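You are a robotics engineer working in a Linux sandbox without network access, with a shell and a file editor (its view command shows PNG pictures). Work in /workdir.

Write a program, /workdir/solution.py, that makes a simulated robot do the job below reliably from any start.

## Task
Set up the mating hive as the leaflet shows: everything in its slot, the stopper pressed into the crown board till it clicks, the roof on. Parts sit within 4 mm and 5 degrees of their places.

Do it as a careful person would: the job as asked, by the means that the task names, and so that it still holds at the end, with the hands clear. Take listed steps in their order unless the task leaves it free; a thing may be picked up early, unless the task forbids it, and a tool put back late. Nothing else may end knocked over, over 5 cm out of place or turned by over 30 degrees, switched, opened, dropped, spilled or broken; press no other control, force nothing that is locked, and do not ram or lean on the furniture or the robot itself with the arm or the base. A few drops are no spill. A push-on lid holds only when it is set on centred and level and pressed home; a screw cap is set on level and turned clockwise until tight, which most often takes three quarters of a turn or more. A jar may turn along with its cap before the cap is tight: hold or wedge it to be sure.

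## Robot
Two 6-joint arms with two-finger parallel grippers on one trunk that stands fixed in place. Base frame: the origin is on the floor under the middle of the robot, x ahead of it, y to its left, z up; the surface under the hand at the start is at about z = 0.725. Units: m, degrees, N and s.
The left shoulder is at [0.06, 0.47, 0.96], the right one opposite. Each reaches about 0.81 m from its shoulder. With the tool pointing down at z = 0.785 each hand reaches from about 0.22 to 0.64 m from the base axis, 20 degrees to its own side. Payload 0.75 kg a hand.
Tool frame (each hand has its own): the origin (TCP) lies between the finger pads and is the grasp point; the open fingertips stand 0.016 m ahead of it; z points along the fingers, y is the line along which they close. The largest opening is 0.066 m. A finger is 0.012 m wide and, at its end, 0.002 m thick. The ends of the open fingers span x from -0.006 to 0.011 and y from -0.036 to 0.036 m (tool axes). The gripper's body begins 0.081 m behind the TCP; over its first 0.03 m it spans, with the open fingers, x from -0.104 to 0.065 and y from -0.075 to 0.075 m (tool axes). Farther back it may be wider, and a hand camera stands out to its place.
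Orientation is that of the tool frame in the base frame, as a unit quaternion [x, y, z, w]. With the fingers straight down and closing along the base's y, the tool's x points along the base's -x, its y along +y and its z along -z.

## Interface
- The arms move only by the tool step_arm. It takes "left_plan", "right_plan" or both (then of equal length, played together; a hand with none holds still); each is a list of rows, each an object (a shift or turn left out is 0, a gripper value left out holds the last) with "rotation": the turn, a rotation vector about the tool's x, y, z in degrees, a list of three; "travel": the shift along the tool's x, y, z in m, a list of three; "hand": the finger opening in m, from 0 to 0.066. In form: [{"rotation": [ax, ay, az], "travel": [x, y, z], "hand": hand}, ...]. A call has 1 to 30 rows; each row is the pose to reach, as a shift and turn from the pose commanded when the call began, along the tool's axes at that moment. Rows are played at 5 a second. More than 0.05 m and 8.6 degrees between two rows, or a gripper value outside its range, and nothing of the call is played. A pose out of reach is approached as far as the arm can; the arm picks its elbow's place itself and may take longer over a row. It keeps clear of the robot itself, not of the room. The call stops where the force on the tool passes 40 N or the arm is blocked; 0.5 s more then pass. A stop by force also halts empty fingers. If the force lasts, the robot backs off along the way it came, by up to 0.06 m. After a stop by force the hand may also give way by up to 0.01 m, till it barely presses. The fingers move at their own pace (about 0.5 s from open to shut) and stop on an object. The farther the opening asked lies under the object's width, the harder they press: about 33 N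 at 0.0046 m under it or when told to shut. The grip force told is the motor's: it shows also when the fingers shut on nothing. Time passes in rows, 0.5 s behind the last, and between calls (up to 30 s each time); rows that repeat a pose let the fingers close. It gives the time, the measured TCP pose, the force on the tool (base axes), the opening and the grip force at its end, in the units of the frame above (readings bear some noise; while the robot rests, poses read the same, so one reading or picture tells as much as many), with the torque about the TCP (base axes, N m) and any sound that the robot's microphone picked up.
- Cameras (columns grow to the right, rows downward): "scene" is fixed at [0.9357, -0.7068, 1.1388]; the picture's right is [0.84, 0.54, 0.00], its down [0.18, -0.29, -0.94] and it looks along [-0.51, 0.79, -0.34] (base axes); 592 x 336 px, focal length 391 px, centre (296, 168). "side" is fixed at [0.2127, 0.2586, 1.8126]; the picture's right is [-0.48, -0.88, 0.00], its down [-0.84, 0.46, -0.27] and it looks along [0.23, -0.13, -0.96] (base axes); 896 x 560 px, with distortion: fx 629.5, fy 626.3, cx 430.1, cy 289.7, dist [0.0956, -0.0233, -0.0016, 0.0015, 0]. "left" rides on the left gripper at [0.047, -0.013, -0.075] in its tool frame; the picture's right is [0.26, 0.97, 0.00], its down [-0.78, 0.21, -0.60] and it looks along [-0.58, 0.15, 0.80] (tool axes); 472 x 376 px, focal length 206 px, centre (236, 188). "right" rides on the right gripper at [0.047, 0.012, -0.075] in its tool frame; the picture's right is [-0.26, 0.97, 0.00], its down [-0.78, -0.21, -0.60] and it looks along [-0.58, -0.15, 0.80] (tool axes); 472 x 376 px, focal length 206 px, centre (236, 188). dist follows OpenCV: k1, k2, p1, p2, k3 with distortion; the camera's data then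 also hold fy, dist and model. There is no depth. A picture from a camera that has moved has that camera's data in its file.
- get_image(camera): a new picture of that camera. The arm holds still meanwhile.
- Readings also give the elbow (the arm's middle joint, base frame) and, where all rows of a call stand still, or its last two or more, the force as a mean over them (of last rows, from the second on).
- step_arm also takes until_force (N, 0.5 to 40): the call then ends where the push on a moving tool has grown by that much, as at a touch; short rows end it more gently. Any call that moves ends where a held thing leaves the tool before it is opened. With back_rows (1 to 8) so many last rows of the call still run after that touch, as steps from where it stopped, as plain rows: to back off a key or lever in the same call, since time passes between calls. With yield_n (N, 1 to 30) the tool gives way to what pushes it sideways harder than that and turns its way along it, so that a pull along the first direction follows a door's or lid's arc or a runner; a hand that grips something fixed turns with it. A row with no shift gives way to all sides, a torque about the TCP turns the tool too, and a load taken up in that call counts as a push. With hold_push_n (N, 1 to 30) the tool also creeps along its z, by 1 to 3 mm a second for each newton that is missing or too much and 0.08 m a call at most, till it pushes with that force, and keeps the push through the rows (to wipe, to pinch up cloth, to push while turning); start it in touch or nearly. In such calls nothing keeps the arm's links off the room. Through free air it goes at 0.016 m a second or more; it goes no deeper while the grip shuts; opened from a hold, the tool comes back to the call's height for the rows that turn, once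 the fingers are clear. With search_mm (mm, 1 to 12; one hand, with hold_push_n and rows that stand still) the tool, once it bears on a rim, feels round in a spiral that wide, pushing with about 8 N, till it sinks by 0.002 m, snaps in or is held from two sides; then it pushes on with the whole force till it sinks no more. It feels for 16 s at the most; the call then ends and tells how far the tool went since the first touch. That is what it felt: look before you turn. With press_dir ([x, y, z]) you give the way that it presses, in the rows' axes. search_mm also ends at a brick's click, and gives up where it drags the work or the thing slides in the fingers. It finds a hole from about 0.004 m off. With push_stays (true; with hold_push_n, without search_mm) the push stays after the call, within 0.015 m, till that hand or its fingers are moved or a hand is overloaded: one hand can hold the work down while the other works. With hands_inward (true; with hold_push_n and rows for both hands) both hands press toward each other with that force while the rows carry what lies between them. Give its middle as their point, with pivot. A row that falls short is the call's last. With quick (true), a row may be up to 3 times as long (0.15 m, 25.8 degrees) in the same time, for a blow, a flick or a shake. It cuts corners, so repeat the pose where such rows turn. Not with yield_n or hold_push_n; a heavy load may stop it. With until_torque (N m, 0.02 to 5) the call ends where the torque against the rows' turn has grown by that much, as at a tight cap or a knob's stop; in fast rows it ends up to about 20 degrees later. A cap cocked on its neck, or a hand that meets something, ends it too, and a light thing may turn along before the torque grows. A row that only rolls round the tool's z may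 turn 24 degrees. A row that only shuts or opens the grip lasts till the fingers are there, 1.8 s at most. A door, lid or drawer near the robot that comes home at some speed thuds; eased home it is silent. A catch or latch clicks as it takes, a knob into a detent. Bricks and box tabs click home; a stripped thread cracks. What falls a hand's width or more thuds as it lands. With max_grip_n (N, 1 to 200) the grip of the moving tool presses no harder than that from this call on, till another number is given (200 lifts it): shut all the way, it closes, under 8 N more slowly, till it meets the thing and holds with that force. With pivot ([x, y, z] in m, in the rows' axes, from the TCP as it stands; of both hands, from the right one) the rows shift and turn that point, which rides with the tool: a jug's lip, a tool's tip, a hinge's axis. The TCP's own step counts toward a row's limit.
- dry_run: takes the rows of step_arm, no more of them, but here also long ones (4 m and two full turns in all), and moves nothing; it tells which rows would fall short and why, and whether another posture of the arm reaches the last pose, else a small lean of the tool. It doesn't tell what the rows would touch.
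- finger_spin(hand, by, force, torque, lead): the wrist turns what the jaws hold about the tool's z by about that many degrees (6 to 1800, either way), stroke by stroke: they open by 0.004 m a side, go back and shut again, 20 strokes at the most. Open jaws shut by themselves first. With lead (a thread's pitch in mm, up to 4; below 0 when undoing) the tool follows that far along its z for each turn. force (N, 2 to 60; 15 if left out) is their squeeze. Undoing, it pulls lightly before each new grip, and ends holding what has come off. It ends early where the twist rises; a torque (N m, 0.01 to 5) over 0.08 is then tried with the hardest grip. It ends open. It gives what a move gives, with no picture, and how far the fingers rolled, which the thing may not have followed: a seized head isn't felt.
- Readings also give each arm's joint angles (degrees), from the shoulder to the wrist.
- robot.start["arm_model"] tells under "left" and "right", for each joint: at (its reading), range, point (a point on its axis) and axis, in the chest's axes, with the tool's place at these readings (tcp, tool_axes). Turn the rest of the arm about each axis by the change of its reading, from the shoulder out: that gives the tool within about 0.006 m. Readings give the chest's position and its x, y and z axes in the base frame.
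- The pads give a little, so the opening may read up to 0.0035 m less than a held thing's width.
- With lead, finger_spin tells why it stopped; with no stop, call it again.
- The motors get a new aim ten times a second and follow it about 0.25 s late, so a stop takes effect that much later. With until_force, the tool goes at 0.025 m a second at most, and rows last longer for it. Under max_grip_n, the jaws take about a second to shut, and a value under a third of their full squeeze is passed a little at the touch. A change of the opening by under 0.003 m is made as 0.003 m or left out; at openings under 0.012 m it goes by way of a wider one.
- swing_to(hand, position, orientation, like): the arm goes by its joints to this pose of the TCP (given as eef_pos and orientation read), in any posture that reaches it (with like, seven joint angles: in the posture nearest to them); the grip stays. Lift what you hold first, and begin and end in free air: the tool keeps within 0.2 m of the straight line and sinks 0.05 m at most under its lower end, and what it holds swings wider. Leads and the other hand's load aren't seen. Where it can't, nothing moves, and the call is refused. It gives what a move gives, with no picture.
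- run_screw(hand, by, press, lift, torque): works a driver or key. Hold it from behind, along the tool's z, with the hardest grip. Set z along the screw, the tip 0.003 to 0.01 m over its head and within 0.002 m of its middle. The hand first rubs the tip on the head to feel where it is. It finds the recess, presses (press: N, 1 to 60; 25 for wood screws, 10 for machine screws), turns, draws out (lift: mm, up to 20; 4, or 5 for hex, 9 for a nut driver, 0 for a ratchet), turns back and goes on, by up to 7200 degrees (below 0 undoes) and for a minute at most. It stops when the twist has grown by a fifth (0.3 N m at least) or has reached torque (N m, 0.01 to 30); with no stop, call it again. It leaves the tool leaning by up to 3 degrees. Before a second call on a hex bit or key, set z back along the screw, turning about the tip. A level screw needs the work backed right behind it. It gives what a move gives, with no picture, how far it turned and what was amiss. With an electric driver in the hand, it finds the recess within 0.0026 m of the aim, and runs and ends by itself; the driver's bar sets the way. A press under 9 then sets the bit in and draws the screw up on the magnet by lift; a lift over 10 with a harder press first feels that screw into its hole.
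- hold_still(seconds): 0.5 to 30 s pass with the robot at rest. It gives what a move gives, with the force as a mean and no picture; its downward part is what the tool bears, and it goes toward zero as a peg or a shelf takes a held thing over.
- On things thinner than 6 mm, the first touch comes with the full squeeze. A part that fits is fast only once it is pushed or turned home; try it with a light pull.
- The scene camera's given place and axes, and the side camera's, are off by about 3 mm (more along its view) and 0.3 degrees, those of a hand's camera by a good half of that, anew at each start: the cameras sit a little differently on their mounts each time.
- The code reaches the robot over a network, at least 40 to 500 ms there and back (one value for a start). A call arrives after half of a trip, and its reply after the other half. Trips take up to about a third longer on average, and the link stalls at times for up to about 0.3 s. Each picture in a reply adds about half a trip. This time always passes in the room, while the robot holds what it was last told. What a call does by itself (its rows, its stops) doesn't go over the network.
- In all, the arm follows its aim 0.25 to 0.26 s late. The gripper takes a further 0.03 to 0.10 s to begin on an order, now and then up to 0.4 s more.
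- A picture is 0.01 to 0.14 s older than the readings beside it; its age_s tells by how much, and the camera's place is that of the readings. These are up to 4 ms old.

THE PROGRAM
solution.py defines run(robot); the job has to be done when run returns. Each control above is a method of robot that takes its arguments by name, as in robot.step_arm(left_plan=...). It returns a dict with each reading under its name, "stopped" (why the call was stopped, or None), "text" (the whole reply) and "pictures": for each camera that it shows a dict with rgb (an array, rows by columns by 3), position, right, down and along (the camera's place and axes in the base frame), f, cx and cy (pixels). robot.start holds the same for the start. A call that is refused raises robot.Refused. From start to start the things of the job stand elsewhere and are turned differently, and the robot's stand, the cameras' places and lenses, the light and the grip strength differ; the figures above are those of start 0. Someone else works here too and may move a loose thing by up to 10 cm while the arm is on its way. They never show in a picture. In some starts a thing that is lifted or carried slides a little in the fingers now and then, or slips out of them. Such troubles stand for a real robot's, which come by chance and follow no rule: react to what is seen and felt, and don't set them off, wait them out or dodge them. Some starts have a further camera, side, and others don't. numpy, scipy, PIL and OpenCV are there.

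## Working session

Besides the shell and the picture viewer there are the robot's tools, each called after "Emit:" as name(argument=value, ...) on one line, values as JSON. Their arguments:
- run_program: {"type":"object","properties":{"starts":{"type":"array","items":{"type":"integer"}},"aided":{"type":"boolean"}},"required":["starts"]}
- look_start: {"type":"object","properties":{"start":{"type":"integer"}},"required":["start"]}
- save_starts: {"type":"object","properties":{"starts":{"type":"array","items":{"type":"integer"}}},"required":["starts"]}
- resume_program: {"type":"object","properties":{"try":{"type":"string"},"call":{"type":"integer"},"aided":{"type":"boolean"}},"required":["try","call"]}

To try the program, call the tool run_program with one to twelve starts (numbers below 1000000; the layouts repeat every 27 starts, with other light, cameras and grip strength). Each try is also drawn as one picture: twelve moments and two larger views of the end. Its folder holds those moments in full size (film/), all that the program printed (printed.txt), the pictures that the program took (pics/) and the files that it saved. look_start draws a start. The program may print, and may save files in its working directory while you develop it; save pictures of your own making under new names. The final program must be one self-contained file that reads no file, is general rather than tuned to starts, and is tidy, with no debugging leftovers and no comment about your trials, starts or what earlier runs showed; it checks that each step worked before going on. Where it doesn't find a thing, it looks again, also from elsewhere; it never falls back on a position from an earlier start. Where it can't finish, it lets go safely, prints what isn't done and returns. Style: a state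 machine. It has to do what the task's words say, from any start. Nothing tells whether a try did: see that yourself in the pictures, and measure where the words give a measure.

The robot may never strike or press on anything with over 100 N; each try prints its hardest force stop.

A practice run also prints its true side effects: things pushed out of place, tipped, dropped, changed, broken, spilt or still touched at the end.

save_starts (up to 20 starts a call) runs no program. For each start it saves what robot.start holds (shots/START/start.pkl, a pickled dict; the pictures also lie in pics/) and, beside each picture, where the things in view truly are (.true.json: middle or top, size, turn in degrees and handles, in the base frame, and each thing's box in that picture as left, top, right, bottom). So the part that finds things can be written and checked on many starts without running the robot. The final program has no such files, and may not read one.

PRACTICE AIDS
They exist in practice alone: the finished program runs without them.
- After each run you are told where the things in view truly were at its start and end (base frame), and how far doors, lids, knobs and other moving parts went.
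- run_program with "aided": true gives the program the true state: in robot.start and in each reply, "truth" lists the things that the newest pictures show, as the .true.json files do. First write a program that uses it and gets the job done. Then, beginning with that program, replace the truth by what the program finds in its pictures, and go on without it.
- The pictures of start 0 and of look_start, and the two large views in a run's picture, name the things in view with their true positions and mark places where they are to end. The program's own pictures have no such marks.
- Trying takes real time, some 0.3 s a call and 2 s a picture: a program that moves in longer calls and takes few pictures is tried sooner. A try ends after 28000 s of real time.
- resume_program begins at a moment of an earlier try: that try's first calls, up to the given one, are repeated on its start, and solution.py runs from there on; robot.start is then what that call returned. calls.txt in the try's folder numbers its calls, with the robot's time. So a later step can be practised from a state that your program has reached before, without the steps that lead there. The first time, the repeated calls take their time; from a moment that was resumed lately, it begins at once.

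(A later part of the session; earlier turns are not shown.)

```bash
cd /workdir/dev; cat src/h_job.py | tail -n +420; cat src/f_parts.py
```

```text
    def decide(self):
        """Chooses, by how the part lies in the fingers, between seating it, passing it on and laying it down."""
        part = self.part
        arm = self.arm = part.parent
        self.belief.loosen(part, part.doubt())
        self.observe([arm], [part])
        self.goal = self.planner.goal_for(arm, part, arm.width)
        if self.jams > 1 and part.stands:
            return self.set_aside
        if self.goal is not None:
            return self.seat
        place = self.planner.place_costs(part, self.hive.world[None], self.planner.room(part, self.hive))[0].min(1)
        held = Grip(inv(part.T), arm.width, min(arm.width + 0.012, WIDE), 0, False)
        self.passing = self.planner.handover(arm, part, held, place[self.arms.index(self.planner.other(arm))])
        if np.isfinite(self.passing[0]):
            return self.hand_over
        if not part.stands:
            raise Trouble(f"the place of the {part.name} is out of reach")
        return self.set_aside

    def hand_over(self):
        print("Passing it to the other hand")
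        giver, (_, grip, meeting) = self.arm, self.passing
        self.make_way(giver, [meeting @ inv(self.part.T)])
        self.go(giver, meeting @ inv(self.part.T))
        self.take(self.planner.other(giver), self.part, grip)
        return self.decide

    def set_aside(self):
        print("Laying it where it is easier to take")
        self.put_down(self.arm)
        if self.jams > 1:
            self.forget([self.part])
            return self.recover
        self.inspect(self.arm, [self.part])
        return self.choose

    def watch(self, tools):
        """Sets the free hand where its camera sees the part go in. Returns the arms that look."""
        arm, part, other = self.arm, self.part, self.planner.other(self.arm)
        room = self.planner.room(part)
        for T in tools:
            room += arm.boxes(joints_for(arm.shoulder, T))
        gate = self.hive.world @ part.stops[1] @ self.goal
        room += part.shape.solid.moved(gate) + part.shape.solid.moved(self.hive.world @ part.stops[0] @ self.goal)
        other.open()
        for more in (TRUNK, arm.boxes(), arm.boxes()):
            view = self.planner.viewpoint(other, [(part.shape, gate), (HIVE, self.hive.world)], apply(gate, part.shape.middle), room + more)
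            if view is not None and (other.miss(view) < MM or self.go(other, view, must=False)):
                return [arm, other]
        self.park(other)
        return [arm]

    def site(self, part):
        """The hive's pose, shifted for the stopper by as much as the crown board is off its middle."""
        return self.hive.world @ pose(self.crown.T[:3, 3] * (1, 1, 0) * (part is self.stopper))

    def seat(self):
        """Lines the part up by sight at each stop, and lowers it to its goal."""
        arm, part, hive = self.arm, self.part, self.hive
        points = apply(part.T, part.shape.hull)

        def tool(stop):
            return self.site(part) @ stop @ self.goal @ inv(part.T)

        self.eyes = self.watch([tool(stop) for stop in (part.stops[0], part.stops[1], EYE)])
        self.go(arm, tool(part.stops[0]))
        k, hitches, looks = 0, 0, 0
        while True:
            self.belief.loosen(part, part.doubt(0.15 * len(self.eyes)))
            self.belief.loosen(hive, hive.doubt(0.2))
            self.observe(self.eyes, [part, hive] + [self.crown] * (part is self.stopper))
            at, goal = inv(self.site(part)) @ part.world, part.stops[k] @ self.goal
            looks += 1
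            if k > 1 and part.off(at, goal)[:, 2].max() > (part.proud if k == len(part.stops) - 1 else 2.4) * MM:
                hitches += 1
                if hitches > 5:
                    self.jams += 1
                    raise Trouble(f"the {part.name} does not go in")
                k, looks = k - 1, 0
                arm.glide(tool(part.stops[k]), learn=0)
                arm.settle(tool(part.stops[k]), 0.7 * MM, points)
                continue
            if k == len(part.stops) - 1:
                return self.leave
            off = np.abs(apply(at, part.shape.hull) - apply(goal, part.shape.hull))[:, :2].max()
            arm.settle(tool(part.stops[k]), (2.5 if k == 0 else 0.8) * MM, points)
            if off < (6 if k == 0 else 1.8) * MM or looks > 3:
                k, looks = k + 1, 0
                self.lower(arm, tool(part.stops[k]), points)

    def leave(self):
        """Lets the part go and sees that it stays in its place. The stopper is pushed home first."""
        arm, part = self.arm, self.part
        if part is self.stopper:
            self.push_home(arm.T)
            arm.grip(0.04)
        self.let_go(arm, self.hive)
        arm.open()
        self.observe(self.eyes, [part, self.hive] + [self.crown] * (part is self.stopper))
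        off = part.off(inv(self.site(part)) @ part.world, part.stops[-1] @ self.goal)
        if not part.placed and (np.linalg.norm(off.mean(0)[:2]) > 4 * MM or off[:, 2].max() > 4.5 * MM):
            raise Trouble(f"the {part.name} is not in its place")
        if part is self.stopper and not part.placed:
            return self.press
        part.placed = True
        if part is not self.crown:
            part.T = self.goal
        return self.choose

    def push_home(self, T):
        """Bears down on the stopper, harder and harder, till it clicks. Some push stays, so as not to draw it out again."""
        for push in (8, 14, 19, 23, 27):
            if not self.stopper.placed:
                self.arm.bear_down(T, push)
        self.arm.bear_down(self.arm.T, 9)

    def press(self):
        """Pushes on the stopper's top with both fingertips."""
        arm = self.arm
        home = pose(apply(self.site(self.stopper) @ self.goal, Z * STOPPER.high[2]), arm.T[:3, :3]) @ inv(TIP)
        arm.grip(0.013)
        arm.settle(shift(z=12) @ home, 1.5 * MM)
        arm.glide(shift(z=4) @ home, pace=0.004, learn=0)
        self.push_home(home)
        arm.glide(shift(z=BACK_OFF) @ home, learn=0)
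        if not self.stopper.placed:
            raise Trouble("the stopper did not click")
        return self.choose

    def recover(self):
        """Gets the hands clear and finds again what is not where it was."""
        for arm in self.arms:
            if arm.has_lost_load():
                thing, arm.load, arm.mass = arm.load, None, 0
                thing.parent, thing.T, thing.known = None, thing.world, False
            elif arm.load and not arm.load.known:
                self.belief.loosen(arm.load, arm.load.doubt(4))
                for member in self.family(arm.load):
                    member.known = True
        if self.hive.parent:
            self.let_go(self.hive.parent, None)
        for arm in self.arms:
            self.rise(arm)
        self.planner.searching = not all(t.known for t in self.things if t.seen)
        self.look_closer()
        return self.survey

    def finish(self):
        """Tells what is left, lays down what is held and gets the hands clear."""
        left = [part.name for part in self.parts if not part.placed]
        print("Not done: " + ", ".join(left) if left else "The hive is set up")
        for arm in self.arms:
            if arm.load is self.hive:
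                self.let_go(arm, None)
            elif arm.load:
                self.put_down(arm)
            self.rise(arm)
            self.park(arm)


def is_sought(thing):
    """Whether a thing has to be searched for by itself, and not with what it rides on."""
    return not thing.known and (thing.parent is None or isinstance(thing.parent, Thing) and thing.parent.known)


def run(robot):
    Job(robot).run()


# ------------------------------------------------------------------ grips and places

Grip = namedtuple("Grip", "T width opening cost final")
RELEASE = 5 * MM
PAD = shift(3, 0, 6)
BACK_OFF = 40
HALF_TURN = (EYE, rz(180))
SEEN = 0.24
QUARTERS, FAN = (0, 90, 180, 270), range(-45, 46, 15)
X, Y, Z = np.eye(3)


def pinches(point, across, width, slack, tilts=range(-60, 61, 10), cost=0.0, final=True, toward=(0, 0, -1)):
    """Grips that pinch a point (mm) across a direction, each tilted about that direction."""
    return [Grip(pose(np.array(point) * MM, np.c_[np.cross(y, toward), y, toward]) @ ry(tilt) @ inv(PAD),
                 width * MM, (width + slack) * MM, cost + (tilt / 45) ** 2, final)
            for y in (unit(across), -unit(across)) for tilt in tilts]


def grip_gaps(grips, at, room, leaving=False, far=0.008):
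    """The least gap to the room of the gripper on its way into, or out of, each grip of a thing at a pose."""
    poses = np.array([g.T for g in grips])
    openings = np.array([g.width + RELEASE - 2 * MM if leaving else g.opening for g in grips])
    way = np.array([shift(z=-back) for back in (0, BACK_OFF / 2, BACK_OFF)])
    gaps = np.zeros(len(grips))
    for opening in set(openings):
        same = openings == opening
        gaps[same] = gripper(opening).gaps(at @ poses[same, None] @ way, room, far).reshape(-1, len(way)).min(1)
    return gaps


class Thing(Node):
    """A thing on the table. turns: poses of it with much the same outline. rests: the ways it lies, the usual one first.
    tumbles: it may have fallen, and lie anyhow. known: its pose holds now. seen: its pose tells where to look."""

    def __init__(self, name, shape, turns=(EYE,), rests=(EYE,), grips=(), mass=0.0, tumbles=False):
        super().__init__(name)
        self.shape, self.turns, self.rests, self.mass, self.tumbles = shape, turns, rests, mass, tumbles
        self.known = self.seen = False
        self.grips = [g for g, gap in zip(grips, grip_gaps(grips, EYE, shape.solid)) if gap > 0.2 * MM] if grips else []

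    def boxes(self):
        return self.shape.solid.moved(self.world)

    def centre(self):
        return apply(self.world, self.shape.middle)

    def doubt(self, size=1.0):
        """How the thing may have moved: in the fingers, in its slot, or about on the table."""
        if isinstance(self.parent, Arm):
            return self.at_pads(spread(1.5, 0.1, 1.5, 0.1, 2.5, 0.1)) * size
        about = adjoint(pose(self.shape.middle, self.T[:3, :3].T))
        if self.parent is not None:
            return about @ spread(1, 1, 0.6, 0.5, 0.5, 0.6) * size
        return about @ (spread(2, 2, 0, 0, 0, 1.5) if self.lies_flat() else spread(1.5, 1.5, 1, 1.2, 1.2, 1.5)) * size

    def least_share(self):
        """The share of its edges that has to show. Cork hardly stands out against the crown board."""
        if self.parent is None:
            return SEEN
        return 0 if self.shape is STOPPER else SEEN / 2 if isinstance(self.parent, Arm) else SEEN

    def at_pads(self, doubt):
        return adjoint(inv(self.T) @ PAD) @ doubt

    def lies_flat(self):
        level = any(self.T[2, :3] @ rest[2, :3] > 0.9999 for rest in self.rests)
        return level and self.shape is not SLIDE and abs(apply(self.T, self.shape.hull)[:, 2].min() - TABLE) < 0.3 * MM


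class Part(Thing):
    """A thing that goes into the hive. goals: its right poses there. stops: where it is lined up
    on its way in, as shifts from the goal along the hive's axes. stands: it may be laid on the table.
    proud: how many mm too high it may look at its last stop, well short of where it could catch."""

    def __init__(self, name, shape, place, alike, stops, stands=True, proud=4.5, **more):
        super().__init__(name, shape, **more)
        self.stands, self.proud = stands, proud
        self.goals = [shift(*place) @ T for T in alike]
        self.stops = [shift(*stop) for stop in stops]
        self.placed = False
        showing = apply(self.goals[0], shape.hull)[:, 2] > 0.095
        self.marks = shape.hull[showing] if showing.any() else shape.hull

    def off(self, T, goal):
        """How far the corners that show in the hive are from their places."""
        if self.shape is STOPPER:
            return apply(T, self.shape.middle[None]) - apply(goal, self.shape.middle[None])
        return apply(T, self.marks) - apply(goal, self.marks)


def above(*heights):
    return [(0, 0, h) for h in heights]


def turns_about(shape, *turns):
    return [pose(shape.middle) @ T @ pose(-shape.middle) for T in turns]


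def make_slide():
    middle = shift(0, 1.7, 28)
    turns = [middle @ ry(a) @ rz(b) @ inv(middle) for a in QUARTERS for b in (0, 180)]
    grips = pinches((0, -11, 48), X, 16, 11, range(-30, 31, 10), toward=unit((0, 1, -1)))
    for height, skew, roll in product((18, 28, 38, 48), (0, -11, 11, -22, 22), (0, -12, 12)):
        R = (ry(skew) @ rz(roll))[:3, :3]
        cost = ((height - 33) / 15) ** 2 + (skew / 12) ** 2 + (roll / 9) ** 2
        width = (50 + 0.2 * abs(skew)) / R[0, 0]
        grips += pinches((0, 2.5, height), R @ X, width, 66 - width, range(-84, 85, 12), cost, False, toward=R @ -Y)
    for (y, z, length, lean), x in product(((1.7, 28, 56, 0), (-2.1, 30.6, 60, 26)), (0, -5, 5, -14, 14)):
        R = rx(lean)[:3, :3]
        grips += pinches((x, y, z), R @ Z, length, 66 - length, range(-56, 57, 8), 3 + lean / 10 + abs(x) / 10, False, toward=R @ -Y)
    return Part("entrance slide", SLIDE, (PORCH, -70.4, 12), [EYE],
                [(0, -25, 60), (0, -4, 37), *above(35, 28.5, 0)],
                turns=turns, rests=(rx(64), rx(-90)), grips=grips, mass=0.015, tumbles=True)


def rim_pinches(thickness, slack, side):
    """Grips on the faces of a plate: at its top to seat it, and all round to pass it on."""
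    grips = [g for y in (-20, 0, 20) for g in pinches((0, y, 85), X, thickness, slack, cost=abs(y) / 30)]
    for sign, (y, z, rise) in product((-1, 1), ((side, 82, -1), (side, 60, -1), (side, 40, 0), (side - 10, 12, 1), (10, 12, 9))):
        grips += pinches((0, sign * y, z), X, thickness, slack, FAN, 1 + (z < 50), False, toward=unit((0, -sign, rise)))
    return grips


def make_excluder():
    return Part("queen excluder", EXCLUDER, (46, 0, 12), HALF_TURN, above(125, 109, 102.5, 96.5, 0), stands=False,
                grips=rim_pinches(4, 18, 47), mass=0.03, rests=(ry(90),), turns=turns_about(EXCLUDER, EYE, rx(90)))


def make_feeder():
    grips = pinches((0, 0, 85), Y, 8, 24) + pinches((0, 0, 90), Y, 8, 24, cost=0.5)
    grips += [g for x in (-4, 4) for g in pinches((x, 0, 95), Y, 8, 24, (-44, -38, -32, 32, 38, 44), 2, False)]
    for y, z in ((-1, 0), (1, 0), (0, -1)):
        grips += pinches((0, 30 * y, 48 + 30 * z), X, 49, 17, FAN, 2, False, toward=(0, -y, -z))
    return Part("fondant feeder", FEEDER, (79.5, 0, 12), HALF_TURN, above(125, 109, 102.5, 96.5, 91, 84.5, 0), grips=grips,
                mass=0.15, rests=(EYE, ry(90), rx(90)), turns=turns_about(FEEDER, *map(rx, QUARTERS)))


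def make_frames():
    grips = rim_pinches(18, 14, 44)
    for face, end, (x, y) in product((-1, 1), (-1, 1), ((4, 57.5), (6.5, 57))):
        grips += pinches((x * face, y * end, 83.5), Z, 9, 16, range(-48, 49, 12), x / 2, False, toward=-face * X)
    return [Part(f"comb frame {k + 1}", FRAME, (x, 0, 23), HALF_TURN, above(112, 19, 12.5, 6.5, 0), stands=False, grips=grips,
                 mass=0.04, rests=(EYE, ry(90)), turns=turns_about(FRAME, *map(rx, QUARTERS)))
            for k, x in enumerate(np.take(FRAME_SLOTS, (2, 3, 1, 0)))]


def make_crown():
    grips = [g for x in (-1, 1) for g in pinches((51 * x, 0, 18), Y, 17, 20) + pinches((67.5 * x, 0, 18), X, 55, 11, cost=1)]
    for x, y in ((-1, 0), (1, 0), (0, -1), (0, 1)):
        grips += pinches((105 * x, 45 * y + 35 * x, 3), Z, 6, 18, FAN, 3, False, toward=(-x, -y, 0))
    return Part("crown board", CROWN, (0, 0, 112), HALF_TURN, above(35, 9, 0), proud=3, grips=grips, mass=0.09)


def make_stopper():
    around, grips = [rz(a) for a in range(0, 360, 30)], []
    for T in around[:6]:
        grips += pinches((0, 0, 19), T[:3, 0], 26, 20, FAN)
        grips += pinches((0, 0, 5), T[:3, 0], 24, 22, range(-90, 91, 30), 2, False, toward=Z)
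    return Part("stopper", STOPPER, (0, 0, 112), around, above(35, 10, 2), proud=2.4, grips=grips, mass=0.005,
                rests=(EYE, rx(85.3), rx(180)), turns=turns_about(STOPPER, EYE, rx(180), *(T @ rx(88) for T in around)))


def make_parts():
    """The parts in the leaflet's order."""
    roof = Part("hive roof", ROOF, (0, 0, 104), HALF_TURN, above(51, 19, 0), grips=pinches((0, 0, 58), Y, 20, 20), mass=0.2)
    return [make_slide(), make_excluder(), make_feeder(), *make_frames(), make_crown(), make_stopper(), roof]


def make_hive():
    places = [((x, y, 80), Y) for x in (0, -80, 80) for y in (-59, 59)] + [((x, 0, 80), X) for x in (-112, 112)]
    walls = [g for p, across in places for g in pinches(p, across, 14, 20, FAN, abs(p[0]) / 80, False)]
    return Thing("mating hive", HIVE, HALF_TURN, grips=walls, mass=0.25)
```

```bash
cd /workdir/dev; cat src/g_plan.py
```

```text
# ------------------------------------------------------------------ planning

Plan = namedtuple("Plan", "cost arm grip push", defaults=(None, None))
Push = namedtuple("Push", "heading weight ready first last")
RISE = 100
ANYTHING = Boxes.of([(0, 1000, -700, 700, 700, 870)])
FAR_SIDE = Boxes.of([(800, 1000, -1000, 1000, 700, 1050)])


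def strain(arm, poses, limit=4):
    """A cost for coming near the arm's limits at any of the poses along the third axis from the end."""
    least = leeway(arm.shoulder, poses).min(-1)
    return np.where(least < limit, np.inf, (np.maximum(20 - least, 0) / 10) ** 2)


def squeeze(gaps):
    """A cost for narrow gaps."""
    return np.where(gaps < 0.8 * MM, np.inf, (np.maximum(0.007 - gaps, 0) / 0.004) ** 2)


def between(a, b, degrees=4.0):
    """Joint angles from just after a to b."""
    n = int(np.abs(b - a).max() / degrees) + 1
    return a + (b - a) * np.linspace(0, 1, n + 1)[1:, None]


def sliding(A, B):
    """Poses on the table from just after A to B."""
    angle, way = step_between(A, B)[5], (B - A)[:3, 3]
    n = int(max(abs(angle) / 0.05, np.linalg.norm(way) / 0.008)) + 1
    shares = np.arange(1, n + 1)[:, None] / n
    return list(step_poses(np.c_[A[:3, 3] + shares * way, (math.atan2(A[1, 0], A[0, 0]) + shares * angle) * Z]))


class Planner:
    def __init__(self, arms, hive, things, rng):
        self.arms, self.hive, self.things, self.rng = arms, hive, things, rng
        self.searching, self.shunned, self.tried, self.ground = True, Counter(), [], FIELD

    def other(self, arm):
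        return self.arms[arm is self.arms[0]]

    def room(self, *without, table=True):
        """The boxes of the furniture and of all known things but those that ride on the given ones."""
        room = TRUNK + FAR_SIDE + TABLE_TOP if table else TRUNK + FAR_SIDE
        if self.searching:
            room += ANYTHING
        for thing in self.things:
            if thing.known and not any(thing.rides_on(w) for w in without):
                room += thing.boxes()
        return room

    def route(self, arm, goal):
        """Joint angles that lead to the goal clear of everything, or None."""
        room, hand = self.room(arm) + self.other(arm).boxes(), arm.hand()

        def measure(path):
            frames = links(arm.shoulder, path)
            return np.minimum(hand.gaps(frames[:, 6], room), FOREARM_BOX.gaps(frames[:, 2], room)), frames[:, 6]

        end_gaps, ends = measure(np.array([arm.q, goal]))
        if end_gaps[1] < 0.002:
            return None

        def free(a, b):
            gaps, poses = measure(between(a, b, 1.5))
            away = np.linalg.norm(poses[:, None, :3, 3] - ends[:, :3, 3], axis=2)
            return np.all(gaps >= np.minimum((end_gaps - 0.003 + 8 * margin * away).min(1), margin))

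        vias = np.array([pose(unit((arm.shoulder - T[:3, 3]) * (1, 1, 0)) * inward + Z * up) @ T
                         for T in ends for up in (0.05, 0.11, 0.18) for inward in (0, 0.07)])
        nodes = np.vstack([arm.q, goal, arm.home, joints_for(arm.shoulder, vias)[leeway(arm.shoulder, vias) > 0]])
        for margin in (0.03, 0.03, 0.02, 0.012):
            chain = shortest_chain(nodes, free)
            if chain:
                return [nodes[k] for k in chain]
            more = nodes[self.rng.integers(len(nodes), size=60)] + self.rng.normal(size=(60, 6)) * (15, 12, 15, 20, 15, 30)
            more = np.clip(more, JOINT_LOW, JOINT_HIGH)
            nodes = np.vstack([nodes, more[measure(more)[0] > 0.035][:15]])
        return None

    def lookouts(self, arm, focus, room, distances, tilts, more=()):
        """Tool poses in free air from which the camera looks at a point."""
        ways = np.array([rz(a) @ ry(tilt) @ DOWN for a in range(0, 360, 15) for tilt in tilts])
        offsets = np.array([shift(z=-d) @ rz(roll) @ rx(-20) for d in distances for roll in range(0, 360, 45)])
        tools = (pose(focus) @ ways[:, None] @ offsets @ inv(arm.camera.T)).reshape(-1, 4, 4)
        tools = np.array([*more, *self.rng.permutation(tools[leeway(arm.shoulder, tools) > 8])[:500]]).reshape(-1, 4, 4)
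        forearms = links(arm.shoulder, joints_for(arm.shoulder, tools))[:, 2]
        return tools[np.minimum(gripper(WIDE).gaps(tools, room), FOREARM_BOX.gaps(forearms, room)) > 0.035][:200]

    def fresh_view(self, focus, pictures):
        """An empty hand and its pose for looking at a point from near, and from elsewhere than in the pictures."""
        options = []
        for arm in (arm for arm in self.arms if not arm.load):
            room = self.room() + self.other(arm).boxes() if self.other(arm).load else self.room()
            for tool in self.lookouts(arm, focus, room, (250, 300, 360, 440), (10, 20, 30, 40)):
                eye = (tool @ arm.camera.T)[:3, 3]
                apart = min([0.16] + [np.linalg.norm(eye - p.camera.world[:3, 3]) for p in pictures])
                hidden = room.hide(eye[None], focus + CORNERS[1::2] * (0.04, 0.04, 0.01)).mean()
                effort = np.abs(joints_for(arm.shoulder, tool) - arm.q).max() / 4000
                options.append((np.linalg.norm(eye - focus) / 2 - apart + hidden / 4 + effort, arm, tool))
        return min(options, key=lambda option: option[0])[1:] if options else (None, None)

    def viewpoint(self, arm, targets, focus, room):
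        """The tool pose from which the camera best measures the targets, given as (shape, pose)."""
        tools = self.lookouts(arm, focus, room, (160, 210, 270, 350), (12, 27, 42, 57), [arm.T])
        if not len(tools):
            return None
        q = joints_for(arm.shoulder, tools)
        cost = 0.15 * (np.abs(q - arm.q).max(1) > 1) + 0.002 * np.abs(q - arm.q).max(1)
        for shape, T in targets:
            near = np.argsort(np.linalg.norm(apply(T, shape.points) - focus, axis=1) * self.rng.uniform(0.3, 1, len(shape.points)))
            some = self.rng.permutation(near[:max(70, len(near) // 2)])[:70]
            points, along = apply(T, shape.points[some]), shape.ways[some] @ T[:3, :3].T
            cost += [self.vagueness(arm, tool, points, along, focus, room) for tool in tools]
        return tools[np.argmin(cost)]

    @staticmethod
    def vagueness(arm, tool, points, along, focus, room):
        """The logarithm of the error left after seeing these edge points from a tool pose."""
        camera = tool @ arm.camera.T
        local, eye = apply(inv(camera), points), camera[:3, 3]
        seen = (np.abs(local[:, :2]) < local[:, 2:] * (1.05, 0.82)).all(1)
        seen &= ~room.hide(eye[None], points) & ~OPEN_FINGERS.hide(arm.camera.T[None, :3, 3], apply(inv(tool), points))
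        ray = points[seen] - eye
        normal = np.cross(unit(ray), along[seen]) / np.linalg.norm(ray, axis=1, keepdims=True)
        J = np.c_[normal, np.cross(points[seen] - focus, normal) / 0.06]
        return 0.5 * math.log(np.trace(np.linalg.inv(J.T @ J + 0.5 * np.eye(6))))

    def pick_costs(self, thing, grips, rise=RISE):
        """For each arm and grip, the cost of taking the thing from where it is."""
        if isinstance(thing.parent, Arm):
            return np.where([[arm.load is thing and g is arm.load_grip for g in grips] for arm in self.arms], 0, np.inf)
        poses = thing.world @ np.array([g.T for g in grips])
        way = np.stack([poses, poses @ shift(z=-BACK_OFF), shift(z=rise) @ poses], 1)
        cost = np.array([strain(arm, way) for arm in self.arms]) + [g.cost for g in grips]
        for tool in self.tried:
            apart = inv(tool) @ poses
            cost += 1.5 * (apart[:, 1, 1] * apart[:, 2, 2]) ** 30 * (np.linalg.norm(apart[:, :3, 3], axis=1) < 0.025)
        within = np.flatnonzero(np.isfinite(cost).any(0))
        room = sum((t.boxes() for t in self.things if t.parent is thing), self.room(thing))
        if len(within):
            cost[:, within] += squeeze(grip_gaps([grips[k] for k in within], thing.world, room))
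        return cost

    def place_costs(self, part, hives, room=None):
        """For each hive pose, arm, goal and grip, the cost of seating the part."""
        final = np.flatnonzero([g.final for g in part.grips])
        grips = [part.grips[k] for k in final]
        poses = np.array(part.goals)[:, None] @ np.array([g.T for g in grips])
        way = hives[:, None, None, None] @ np.stack([poses, poses @ shift(z=-BACK_OFF), part.stops[0] @ poses], 2)
        room = HIVE.solid if room is None else HIVE.solid + room.moved(inv(hives[0]))
        cost = np.array([squeeze(grip_gaps(grips, goal, room, True) + 0.002) for goal in part.goals])
        out = np.full((len(hives), 2, len(part.goals), len(part.grips)), np.inf, np.float32)
        out[..., final] = np.stack([strain(arm, way) + cost for arm in self.arms], 1)
        return out

    def plan(self, part):
        """The cheapest way to get a part seated: directly, by the other hand, after laying it down anew, or after a push."""
        pick = self.pick_costs(part, part.grips)
        place = self.place_costs(part, self.hive.world[None], self.room(part, self.hive))[0].min(1)
        cost = np.minimum(pick + place, pick + ASIDE_COST + place.min() if part.stands else np.inf)
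        for k in np.argsort(pick + [4 * g.final for g in part.grips], axis=None)[:16]:
            a, g = np.unravel_index(k, pick.shape)
            if pick[a, g] + HANDOVER_COST + place[1 - a].min() < cost.min():
                passing = self.handover(self.arms[a], part, part.grips[g], place[1 - a])
                cost[a, g] = min(cost[a, g], pick[a, g] + HANDOVER_COST + passing[0])
        a, g = np.unravel_index(cost.argmin(), cost.shape)
        plans = [Plan(cost[a, g], self.arms[a], part.grips[g])]
        least = PUSH_COST + place.min() + self.shunned[part]
        if is_pushable(part) and cost[a, g] > least + 2:
            pushing = self.pushes(part)[0]
            plans.append(pushing._replace(cost=least + pushing.cost))
        return min(plans, key=lambda plan: plan.cost)

    def pushes(self, part):
        """Plans, the best first, for pushing a light part with the fingertips to where it is easier to take."""
        room, around, others = self.room(), self.room(part), self.room(part, table=False)
        start, hand, plans = part.T, gripper(0), [Plan(np.inf, None)]
        grips = [g for g, gap in zip(part.grips, grip_gaps(part.grips, laid_down(part), TABLE_TOP)) if gap > MM]
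        for heading, length in product(range(0, 360, 15), (0.03, 0.06, 0.09)) if grips else ():
            way = rz(heading)[:3, 0]
            shifts = np.array([pose(way * d) for d in np.linspace(0, length, 5)])
            gaps = part.shape.solid.gaps(shifts @ start, others, 0.05)
            if gaps[1:].min() < min(gaps[0], 0.012) or not self.on_table(part.shape, shifts[-1:] @ start, 0.02)[0]:
                continue
            part.T = shifts[-1] @ laid_down(part)
            far = min(np.linalg.norm((part.centre() - arm.shoulder)[:2]) for arm in self.arms)
            cost = min(self.pick_costs(part, grips[::len(grips) // 100 + 1]).min(), 8 + 40 * max(far - 0.5, 0))
            cost += 30 * (0.05 - gaps[-1]) + 10 * length + self.shunned[heading]
            part.T, best = start, Plan(plans[0].cost + 4, None)
            for (tip, lead, weight, extra), arm in product(touches(part, way), self.arms):
                tools = pose(tip) @ LEANS[:, None]
                poses = np.concatenate([pose(lead) @ tools @ shift(z=-BACK_OFF), pose(lead) @ tools, shifts @ tools], 1)
                costs = cost + extra + strain(arm, poses) / 2 + 1 + LEANS[:, 2, 2]
                k = np.argsort(costs)[:min(60, (costs < best.cost).sum())]
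                if len(k):
                    ahead, behind = hand.gaps(poses[k, :2], room, 0.008), hand.gaps(poses[k, 2:], around, 0.008)
                    clear = np.hstack([ahead.reshape(len(k), -1), behind.reshape(len(k), -1)]).min(1)
                    costs = costs[k] + squeeze(clear + 0.002 * (clear > 0.002))
                    if costs.min() < best.cost:
                        best = Plan(costs.min(), arm, push=Push(heading, weight, *poses[k[costs.argmin()], (1, 2, -1)]))
            if best.push:
                plans = sorted(plans + [best], key=lambda plan: plan.cost)
        return plans

    def handover(self, giver, part, held, place):
        """The cost, the other hand's grip and the part's pose for passing a held part on."""
        cost = place + [g.cost for g in part.grips]
        for g in np.argsort(cost)[:min(40, np.isfinite(cost).sum())]:
            if both_fit(held, part.grips[g]):
                meeting = self.meeting(giver, held.T, part.grips[g].T)
                if meeting is not None:
                    return cost[g], part.grips[g], meeting
        return np.inf, None, None

    def goal_for(self, arm, part, width):
        """The goal at which the arm can seat the part as it holds it now, or None."""
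        grip, room = Grip(inv(part.T), width, WIDE, 0, True), self.room(part, self.hive).moved(inv(self.hive.world)) + HIVE.solid
        tools = np.array(part.goals) @ grip.T
        way = self.hive.world @ np.stack([tools, tools @ shift(z=-BACK_OFF), part.stops[0] @ tools], 1)
        cost = strain(arm, way, -1) + [squeeze(grip_gaps([grip], goal, room, True)[0] + 0.005) for goal in part.goals]
        return part.goals[cost.argmin()] if np.isfinite(cost.min()) else None

    def aside(self, arm, part, width):
        """A free spot to lay the held part on, from which it is cheap to take it again, or None."""
        held, room, rest = part.T, self.room(part), part.rests[0] if part.stands else EYE
        rest = pose(-Z * apply(rest, part.shape.hull)[:, 2].min()) @ rest
        spots = step_poses(self.rng.uniform((0.3, -0.52, TABLE, 0, 0, -math.pi), (0.58, 0.52, TABLE, 0, 0, math.pi), (2500, 6))) @ rest
        spots = spots[self.on_table(part.shape, spots, 0.01)]
        tools = spots @ inv(held)
        cost = strain(arm, np.stack([tools, tools @ shift(z=-BACK_OFF), shift(z=60) @ tools], 1))
        spots, tools, cost = (x[np.isfinite(cost)] for x in (spots, tools, cost))
        cost += squeeze(gripper(min(width + 2 * RELEASE, WIDE)).gaps(tools, room, 0.008) + 0.002)
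        gaps = part.shape.solid.gaps(spots, self.room(part, table=False), 0.09)
        cost += np.where(gaps < 0.02, np.inf, (0.09 - gaps) * 30)
        options = []
        for k in np.argsort(cost)[:min(60, np.isfinite(cost).sum()):4]:
            part.parent, part.T = None, spots[k]
            options.append((cost[k] + self.plan(part).cost, k))
        part.parent, part.T = arm, held
        return spots[min(options)[1]] if options else None

    def meeting(self, giver, held, taken):
        """A pose of a part in the air at which both arms reach their grips on it, or None."""
        taker, room = self.other(giver), self.room(giver)
        poses = step_poses(np.c_[np.random.default_rng(0).uniform((0.3, -0.06, 0.93), (0.46, 0.06, 1.08), (3000, 3)), np.zeros((3000, 3))])
        poses[:, :3, :3] = Rotation.random(3000, random_state=0).as_matrix()
        back = np.array([EYE, shift(z=-2 * BACK_OFF)])
        least = np.minimum(leeway(giver.shoulder, poses[:, None] @ held @ back), leeway(taker.shoulder, poses[:, None] @ taken @ back)).min(1)
        for k in np.argsort(-least)[:min(20, (least > 10).sum())]:
            one, two = (arm.boxes(joints_for(arm.shoulder, poses[k] @ T)) for arm, T in ((giver, held), (taker, taken)))
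            elbows = Boxes(one.poses[-2:], one.halves[-2:]), Boxes(two.poses[-2:], two.halves[-2:])
            if min(one.gaps(EYE, room + elbows[1]), two.gaps(EYE, room + elbows[0])) > 0.035:
                return poses[k]
        return None

    def on_table(self, shape, poses, overhang):
        """Whether the shape, at each pose, keeps to the part of the table that the things were found on."""
        corners = apply(poses, shape.hull)[..., :2]
        return np.all((corners > self.ground[0] - overhang) & (corners < self.ground[1] + overhang), (1, 2))

    def drag(self, goal, vias):
        """The cheapest way to slide the hive to a pose: cost, arm, grip and the hive's poses."""
        hive, room = self.hive, self.room(self.hive)
        start, poses, others = hive.world, np.array([g.T for g in hive.grips]), self.room(self.hive, table=False)
        ends = self.pick_costs(hive, hive.grips, 0) + squeeze(grip_gaps(hive.grips, goal, room))
        ends += [strain(arm, goal @ poses[:, None] @ shift(z=-2 * BACK_OFF)[None]) + (np.inf if arm.load else 0) for arm in self.arms]
        options = []
        for via in (start, *vias) if np.isfinite(ends.min()) else ():
            way = np.array([*sliding(start, via), *sliding(via, goal)])
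            if len(options) < 12 and is_free(way, others):
                cost = ends + [strain(arm, way @ poses[:, None]) for arm in self.arms] + len(way) / 25
                options += [(cost[a, g], a, g, way) for a, g in zip(*np.nonzero(np.isfinite(cost)))]
        for cost, a, g, way in sorted(options, key=lambda option: option[0]):
            arm, grip = self.arms[a], hive.grips[g]
            steady = np.abs(np.diff(joints_for(arm.shoulder, way @ grip.T), axis=0)).max() < 45
            if steady and gripper(grip.width).gaps(way @ grip.T, room).min() > 0.008:
                return cost, arm, grip, way
        return np.inf, None, None, None

    def effort(self, parts, bound=np.inf):
        """The cost of seating the parts in turn, with the hive where it is thought to be."""
        total = 0
        for part in parts:
            total += min(self.plan(part).cost, 5 * HOPELESS if part is parts[0] else HOPELESS)
            part.known = False
            if total > bound:
                break
        for part in parts:
            part.known = True
        return total

    def station(self, parts):
        """A better place for the hive to take the parts, as drag gives it, or None."""
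        hive, start, room = self.hive, self.hive.T, self.room(self.hive, table=False)
        least, choice = self.effort(parts) - MOVING_COST, None
        spots = step_poses(self.rng.uniform((0.28, -0.25, TABLE, 0, 0, -math.pi), (0.55, 0.25, TABLE, 0, 0, math.pi), (12000, 6)))
        spots = spots[self.on_table(HIVE, spots, 0.03)]
        spots = spots[HIVE_BLOCK.gaps(spots, room, 0.02) > 0.014][:900]
        vias = [T for T in sorted(spots, key=lambda T: len(sliding(start, T)))[:200:4] if is_free(sliding(start, T), room)]
        guess = np.linalg.norm(spots[:, :3, 3] - start[:3, 3], axis=1) * 4
        hive.known = False
        for part in parts:
            cap = 5 * HOPELESS if part is parts[0] else HOPELESS
            if part.shape is not STOPPER:
                guess += np.minimum(self.rough_costs(part, spots, part is parts[0]), cap)
            part.known = False
        for thing in (hive, *parts):
            thing.known = True
        tried = []
        for k in np.argsort(guess):
            if guess[k] > least or len(tried) >= (14 if least < 5 * HOPELESS else 40):
                break
            if any(np.abs(apply(spots[k], HIVE.hull) - apply(T, HIVE.hull)).max() < 0.025 for T in tried):
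                continue
            drag = self.drag(spots[k], vias)
            if drag[0] < least:
                tried.append(spots[k])
                hive.T = spots[k]
                cost = drag[0] + self.effort(parts, least - drag[0])
                hive.T = start
                if cost < least:
                    least, choice = cost, drag
        return choice

    def rough_costs(self, part, spots, thorough):
        """A quick guess at the cost of a part for each of many poses of the hive."""
        pick = self.pick_costs(part, part.grips)
        final = np.flatnonzero([g.final for g in part.grips])
        place = self.place_costs(part, spots).min(2)
        taken = np.tile(pick.min(1), (len(spots), 1))
        for a, costs in enumerate(pick if thorough else ()):
            taken[:, a] = np.inf
            for g in np.argsort(costs)[:40:4]:
                hand = gripper(part.grips[g].opening).moved(part.world @ part.grips[g].T)
                taken[:, a] = np.minimum(taken[:, a], costs[g] + squeeze(HIVE_BLOCK.gaps(spots, hand, 0.01)))
        direct = (pick[:, final] + place[:, :, final]).min((1, 2))
        passed = (taken + place.min(2)[:, ::-1]).min(1) + HANDOVER_COST
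        detour = taken.min(1) + ASIDE_COST if part.stands else np.inf
        for cost, _, _, push in self.pushes(part)[:-1][:20] if thorough and is_pushable(part) and pick.min() > 2 else ():
            swept = part.boxes().moved(push.last @ inv(push.first))
            for T in (push.ready @ shift(z=-BACK_OFF), push.ready, push.last):
                swept += gripper(0).moved(T)
            detour = np.minimum(detour, PUSH_COST + cost + squeeze(HIVE_BLOCK.gaps(spots, swept, 0.01)))
        return np.min([direct, passed, detour + place.min((1, 2))], 0)


HANDOVER_COST, PUSH_COST, ASIDE_COST, MOVING_COST, HOPELESS = 6, 16, 13, 3, 14
LEANS = np.array([rz(a) @ ry(tilt) @ DOWN @ rz(roll) @ inv(TIP) for tilt in (0, 15, 30, 40, 46, 51)
                  for a in range(0, 360, 15 if tilt else 360) for roll in range(0, 360, 30)])
LEANS = LEANS[gripper(0).gaps(pose(Z * (TABLE + 0.006)) @ LEANS, TABLE_TOP) > 0.002]
HIVE_BLOCK = Boxes.of([(-119, 119, -66, 66, 0, 118), (PORCH - 36, PORCH + 36, -88, -66, 0, 44)])
OPEN_FINGERS = Boxes(gripper(WIDE).poses[:-len(PALM.poses)], gripper(WIDE).halves[:-len(PALM.poses)])


def is_free(way, room):
    """Whether the hive keeps clear along a way, or at least comes no nearer to things than it is."""
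    gaps = HIVE_BLOCK.gaps(np.array(way), room, 0.01)
    return gaps.min() > min(0.008, max(gaps[0] - 0.001, 0.002))


def is_pushable(part):
    """Whether a part lies low on the table, so that a push won't tip it over."""
    return part.parent is None and apply(part.T, part.shape.hull)[:, 2].max() < TABLE + 0.065 and part.shape not in (CROWN, ROOF)


def touches(part, way):
    """Where the fingertips can move a part a given way, from behind or by bearing on its top:
    the point, the shift from there to where they come down, the force to bear with and a cost."""
    hull, centre = apply(part.T, part.shape.hull), part.centre()
    rear = centre - way * ((centre - hull) @ way).max()
    for height in (0.006, 0.016):
        if hull[:, 2].max() > TABLE + height - 0.003:
            yield np.r_[rear[:2], TABLE + height], -0.014 * way, 0, 100 * (height - 0.006)
    depth, _, normal = cast([part], centre + Z / 10, -Z[None])
    if normal[0] @ unit(Z - 0.5 * way) > 0.82 and depth[0] < 1 and np.abs(laid_down(part) - part.T).max() < 0.12:
        yield centre + Z * (0.1 - depth[0]), 0.009 * Z, 5, 1.5


def laid_down(thing):
    """The nearest pose in which a thing rests on the table."""
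    rest = max(thing.rests, key=lambda R: R[2, :3] @ thing.world[2, :3])
    flat = thing.world[:3, :3] @ rest[:3, :3].T
    T = rz(math.degrees(math.atan2(flat[1, 0] - flat[0, 1], flat[0, 0] + flat[1, 1]))) @ rest
    T[:3, 3] = thing.centre() - apply(T, thing.shape.middle)
    T[2, 3] += TABLE - apply(T, thing.shape.hull)[:, 2].min()
    return T


def both_fit(one, two):
    """Whether one hand can come into its grip, and the other leave its own, without their touching."""
    return all(grip_gaps([a], EYE, gripper(b.width).moved(b.T))[0] > 0.002 for a, b in ((one, two), (two, one)))


def shortest_chain(nodes, free):
    """The shortest way from the first node to the second along free edges, which are tried lazily."""
    length = np.linalg.norm((nodes[:, None] - nodes) * (1, 1, 1, 0.4, 0.5, 0.2), axis=2) + 5
    tried = set()
    while True:
        cost, before = dijkstra(length, indices=0, return_predecessors=True)
        if np.isinf(cost[1]):
            return None
        chain = [1]
        while chain[0]:
            chain.insert(0, before[chain[0]])
        for a, b in zip(chain, chain[1:]):
            if (a, b) not in tried and not free(nodes[a], nodes[b]):
                length[a, b] = length[b, a] = np.inf
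                break
            tried.add((a, b))
        else:
            return chain
```

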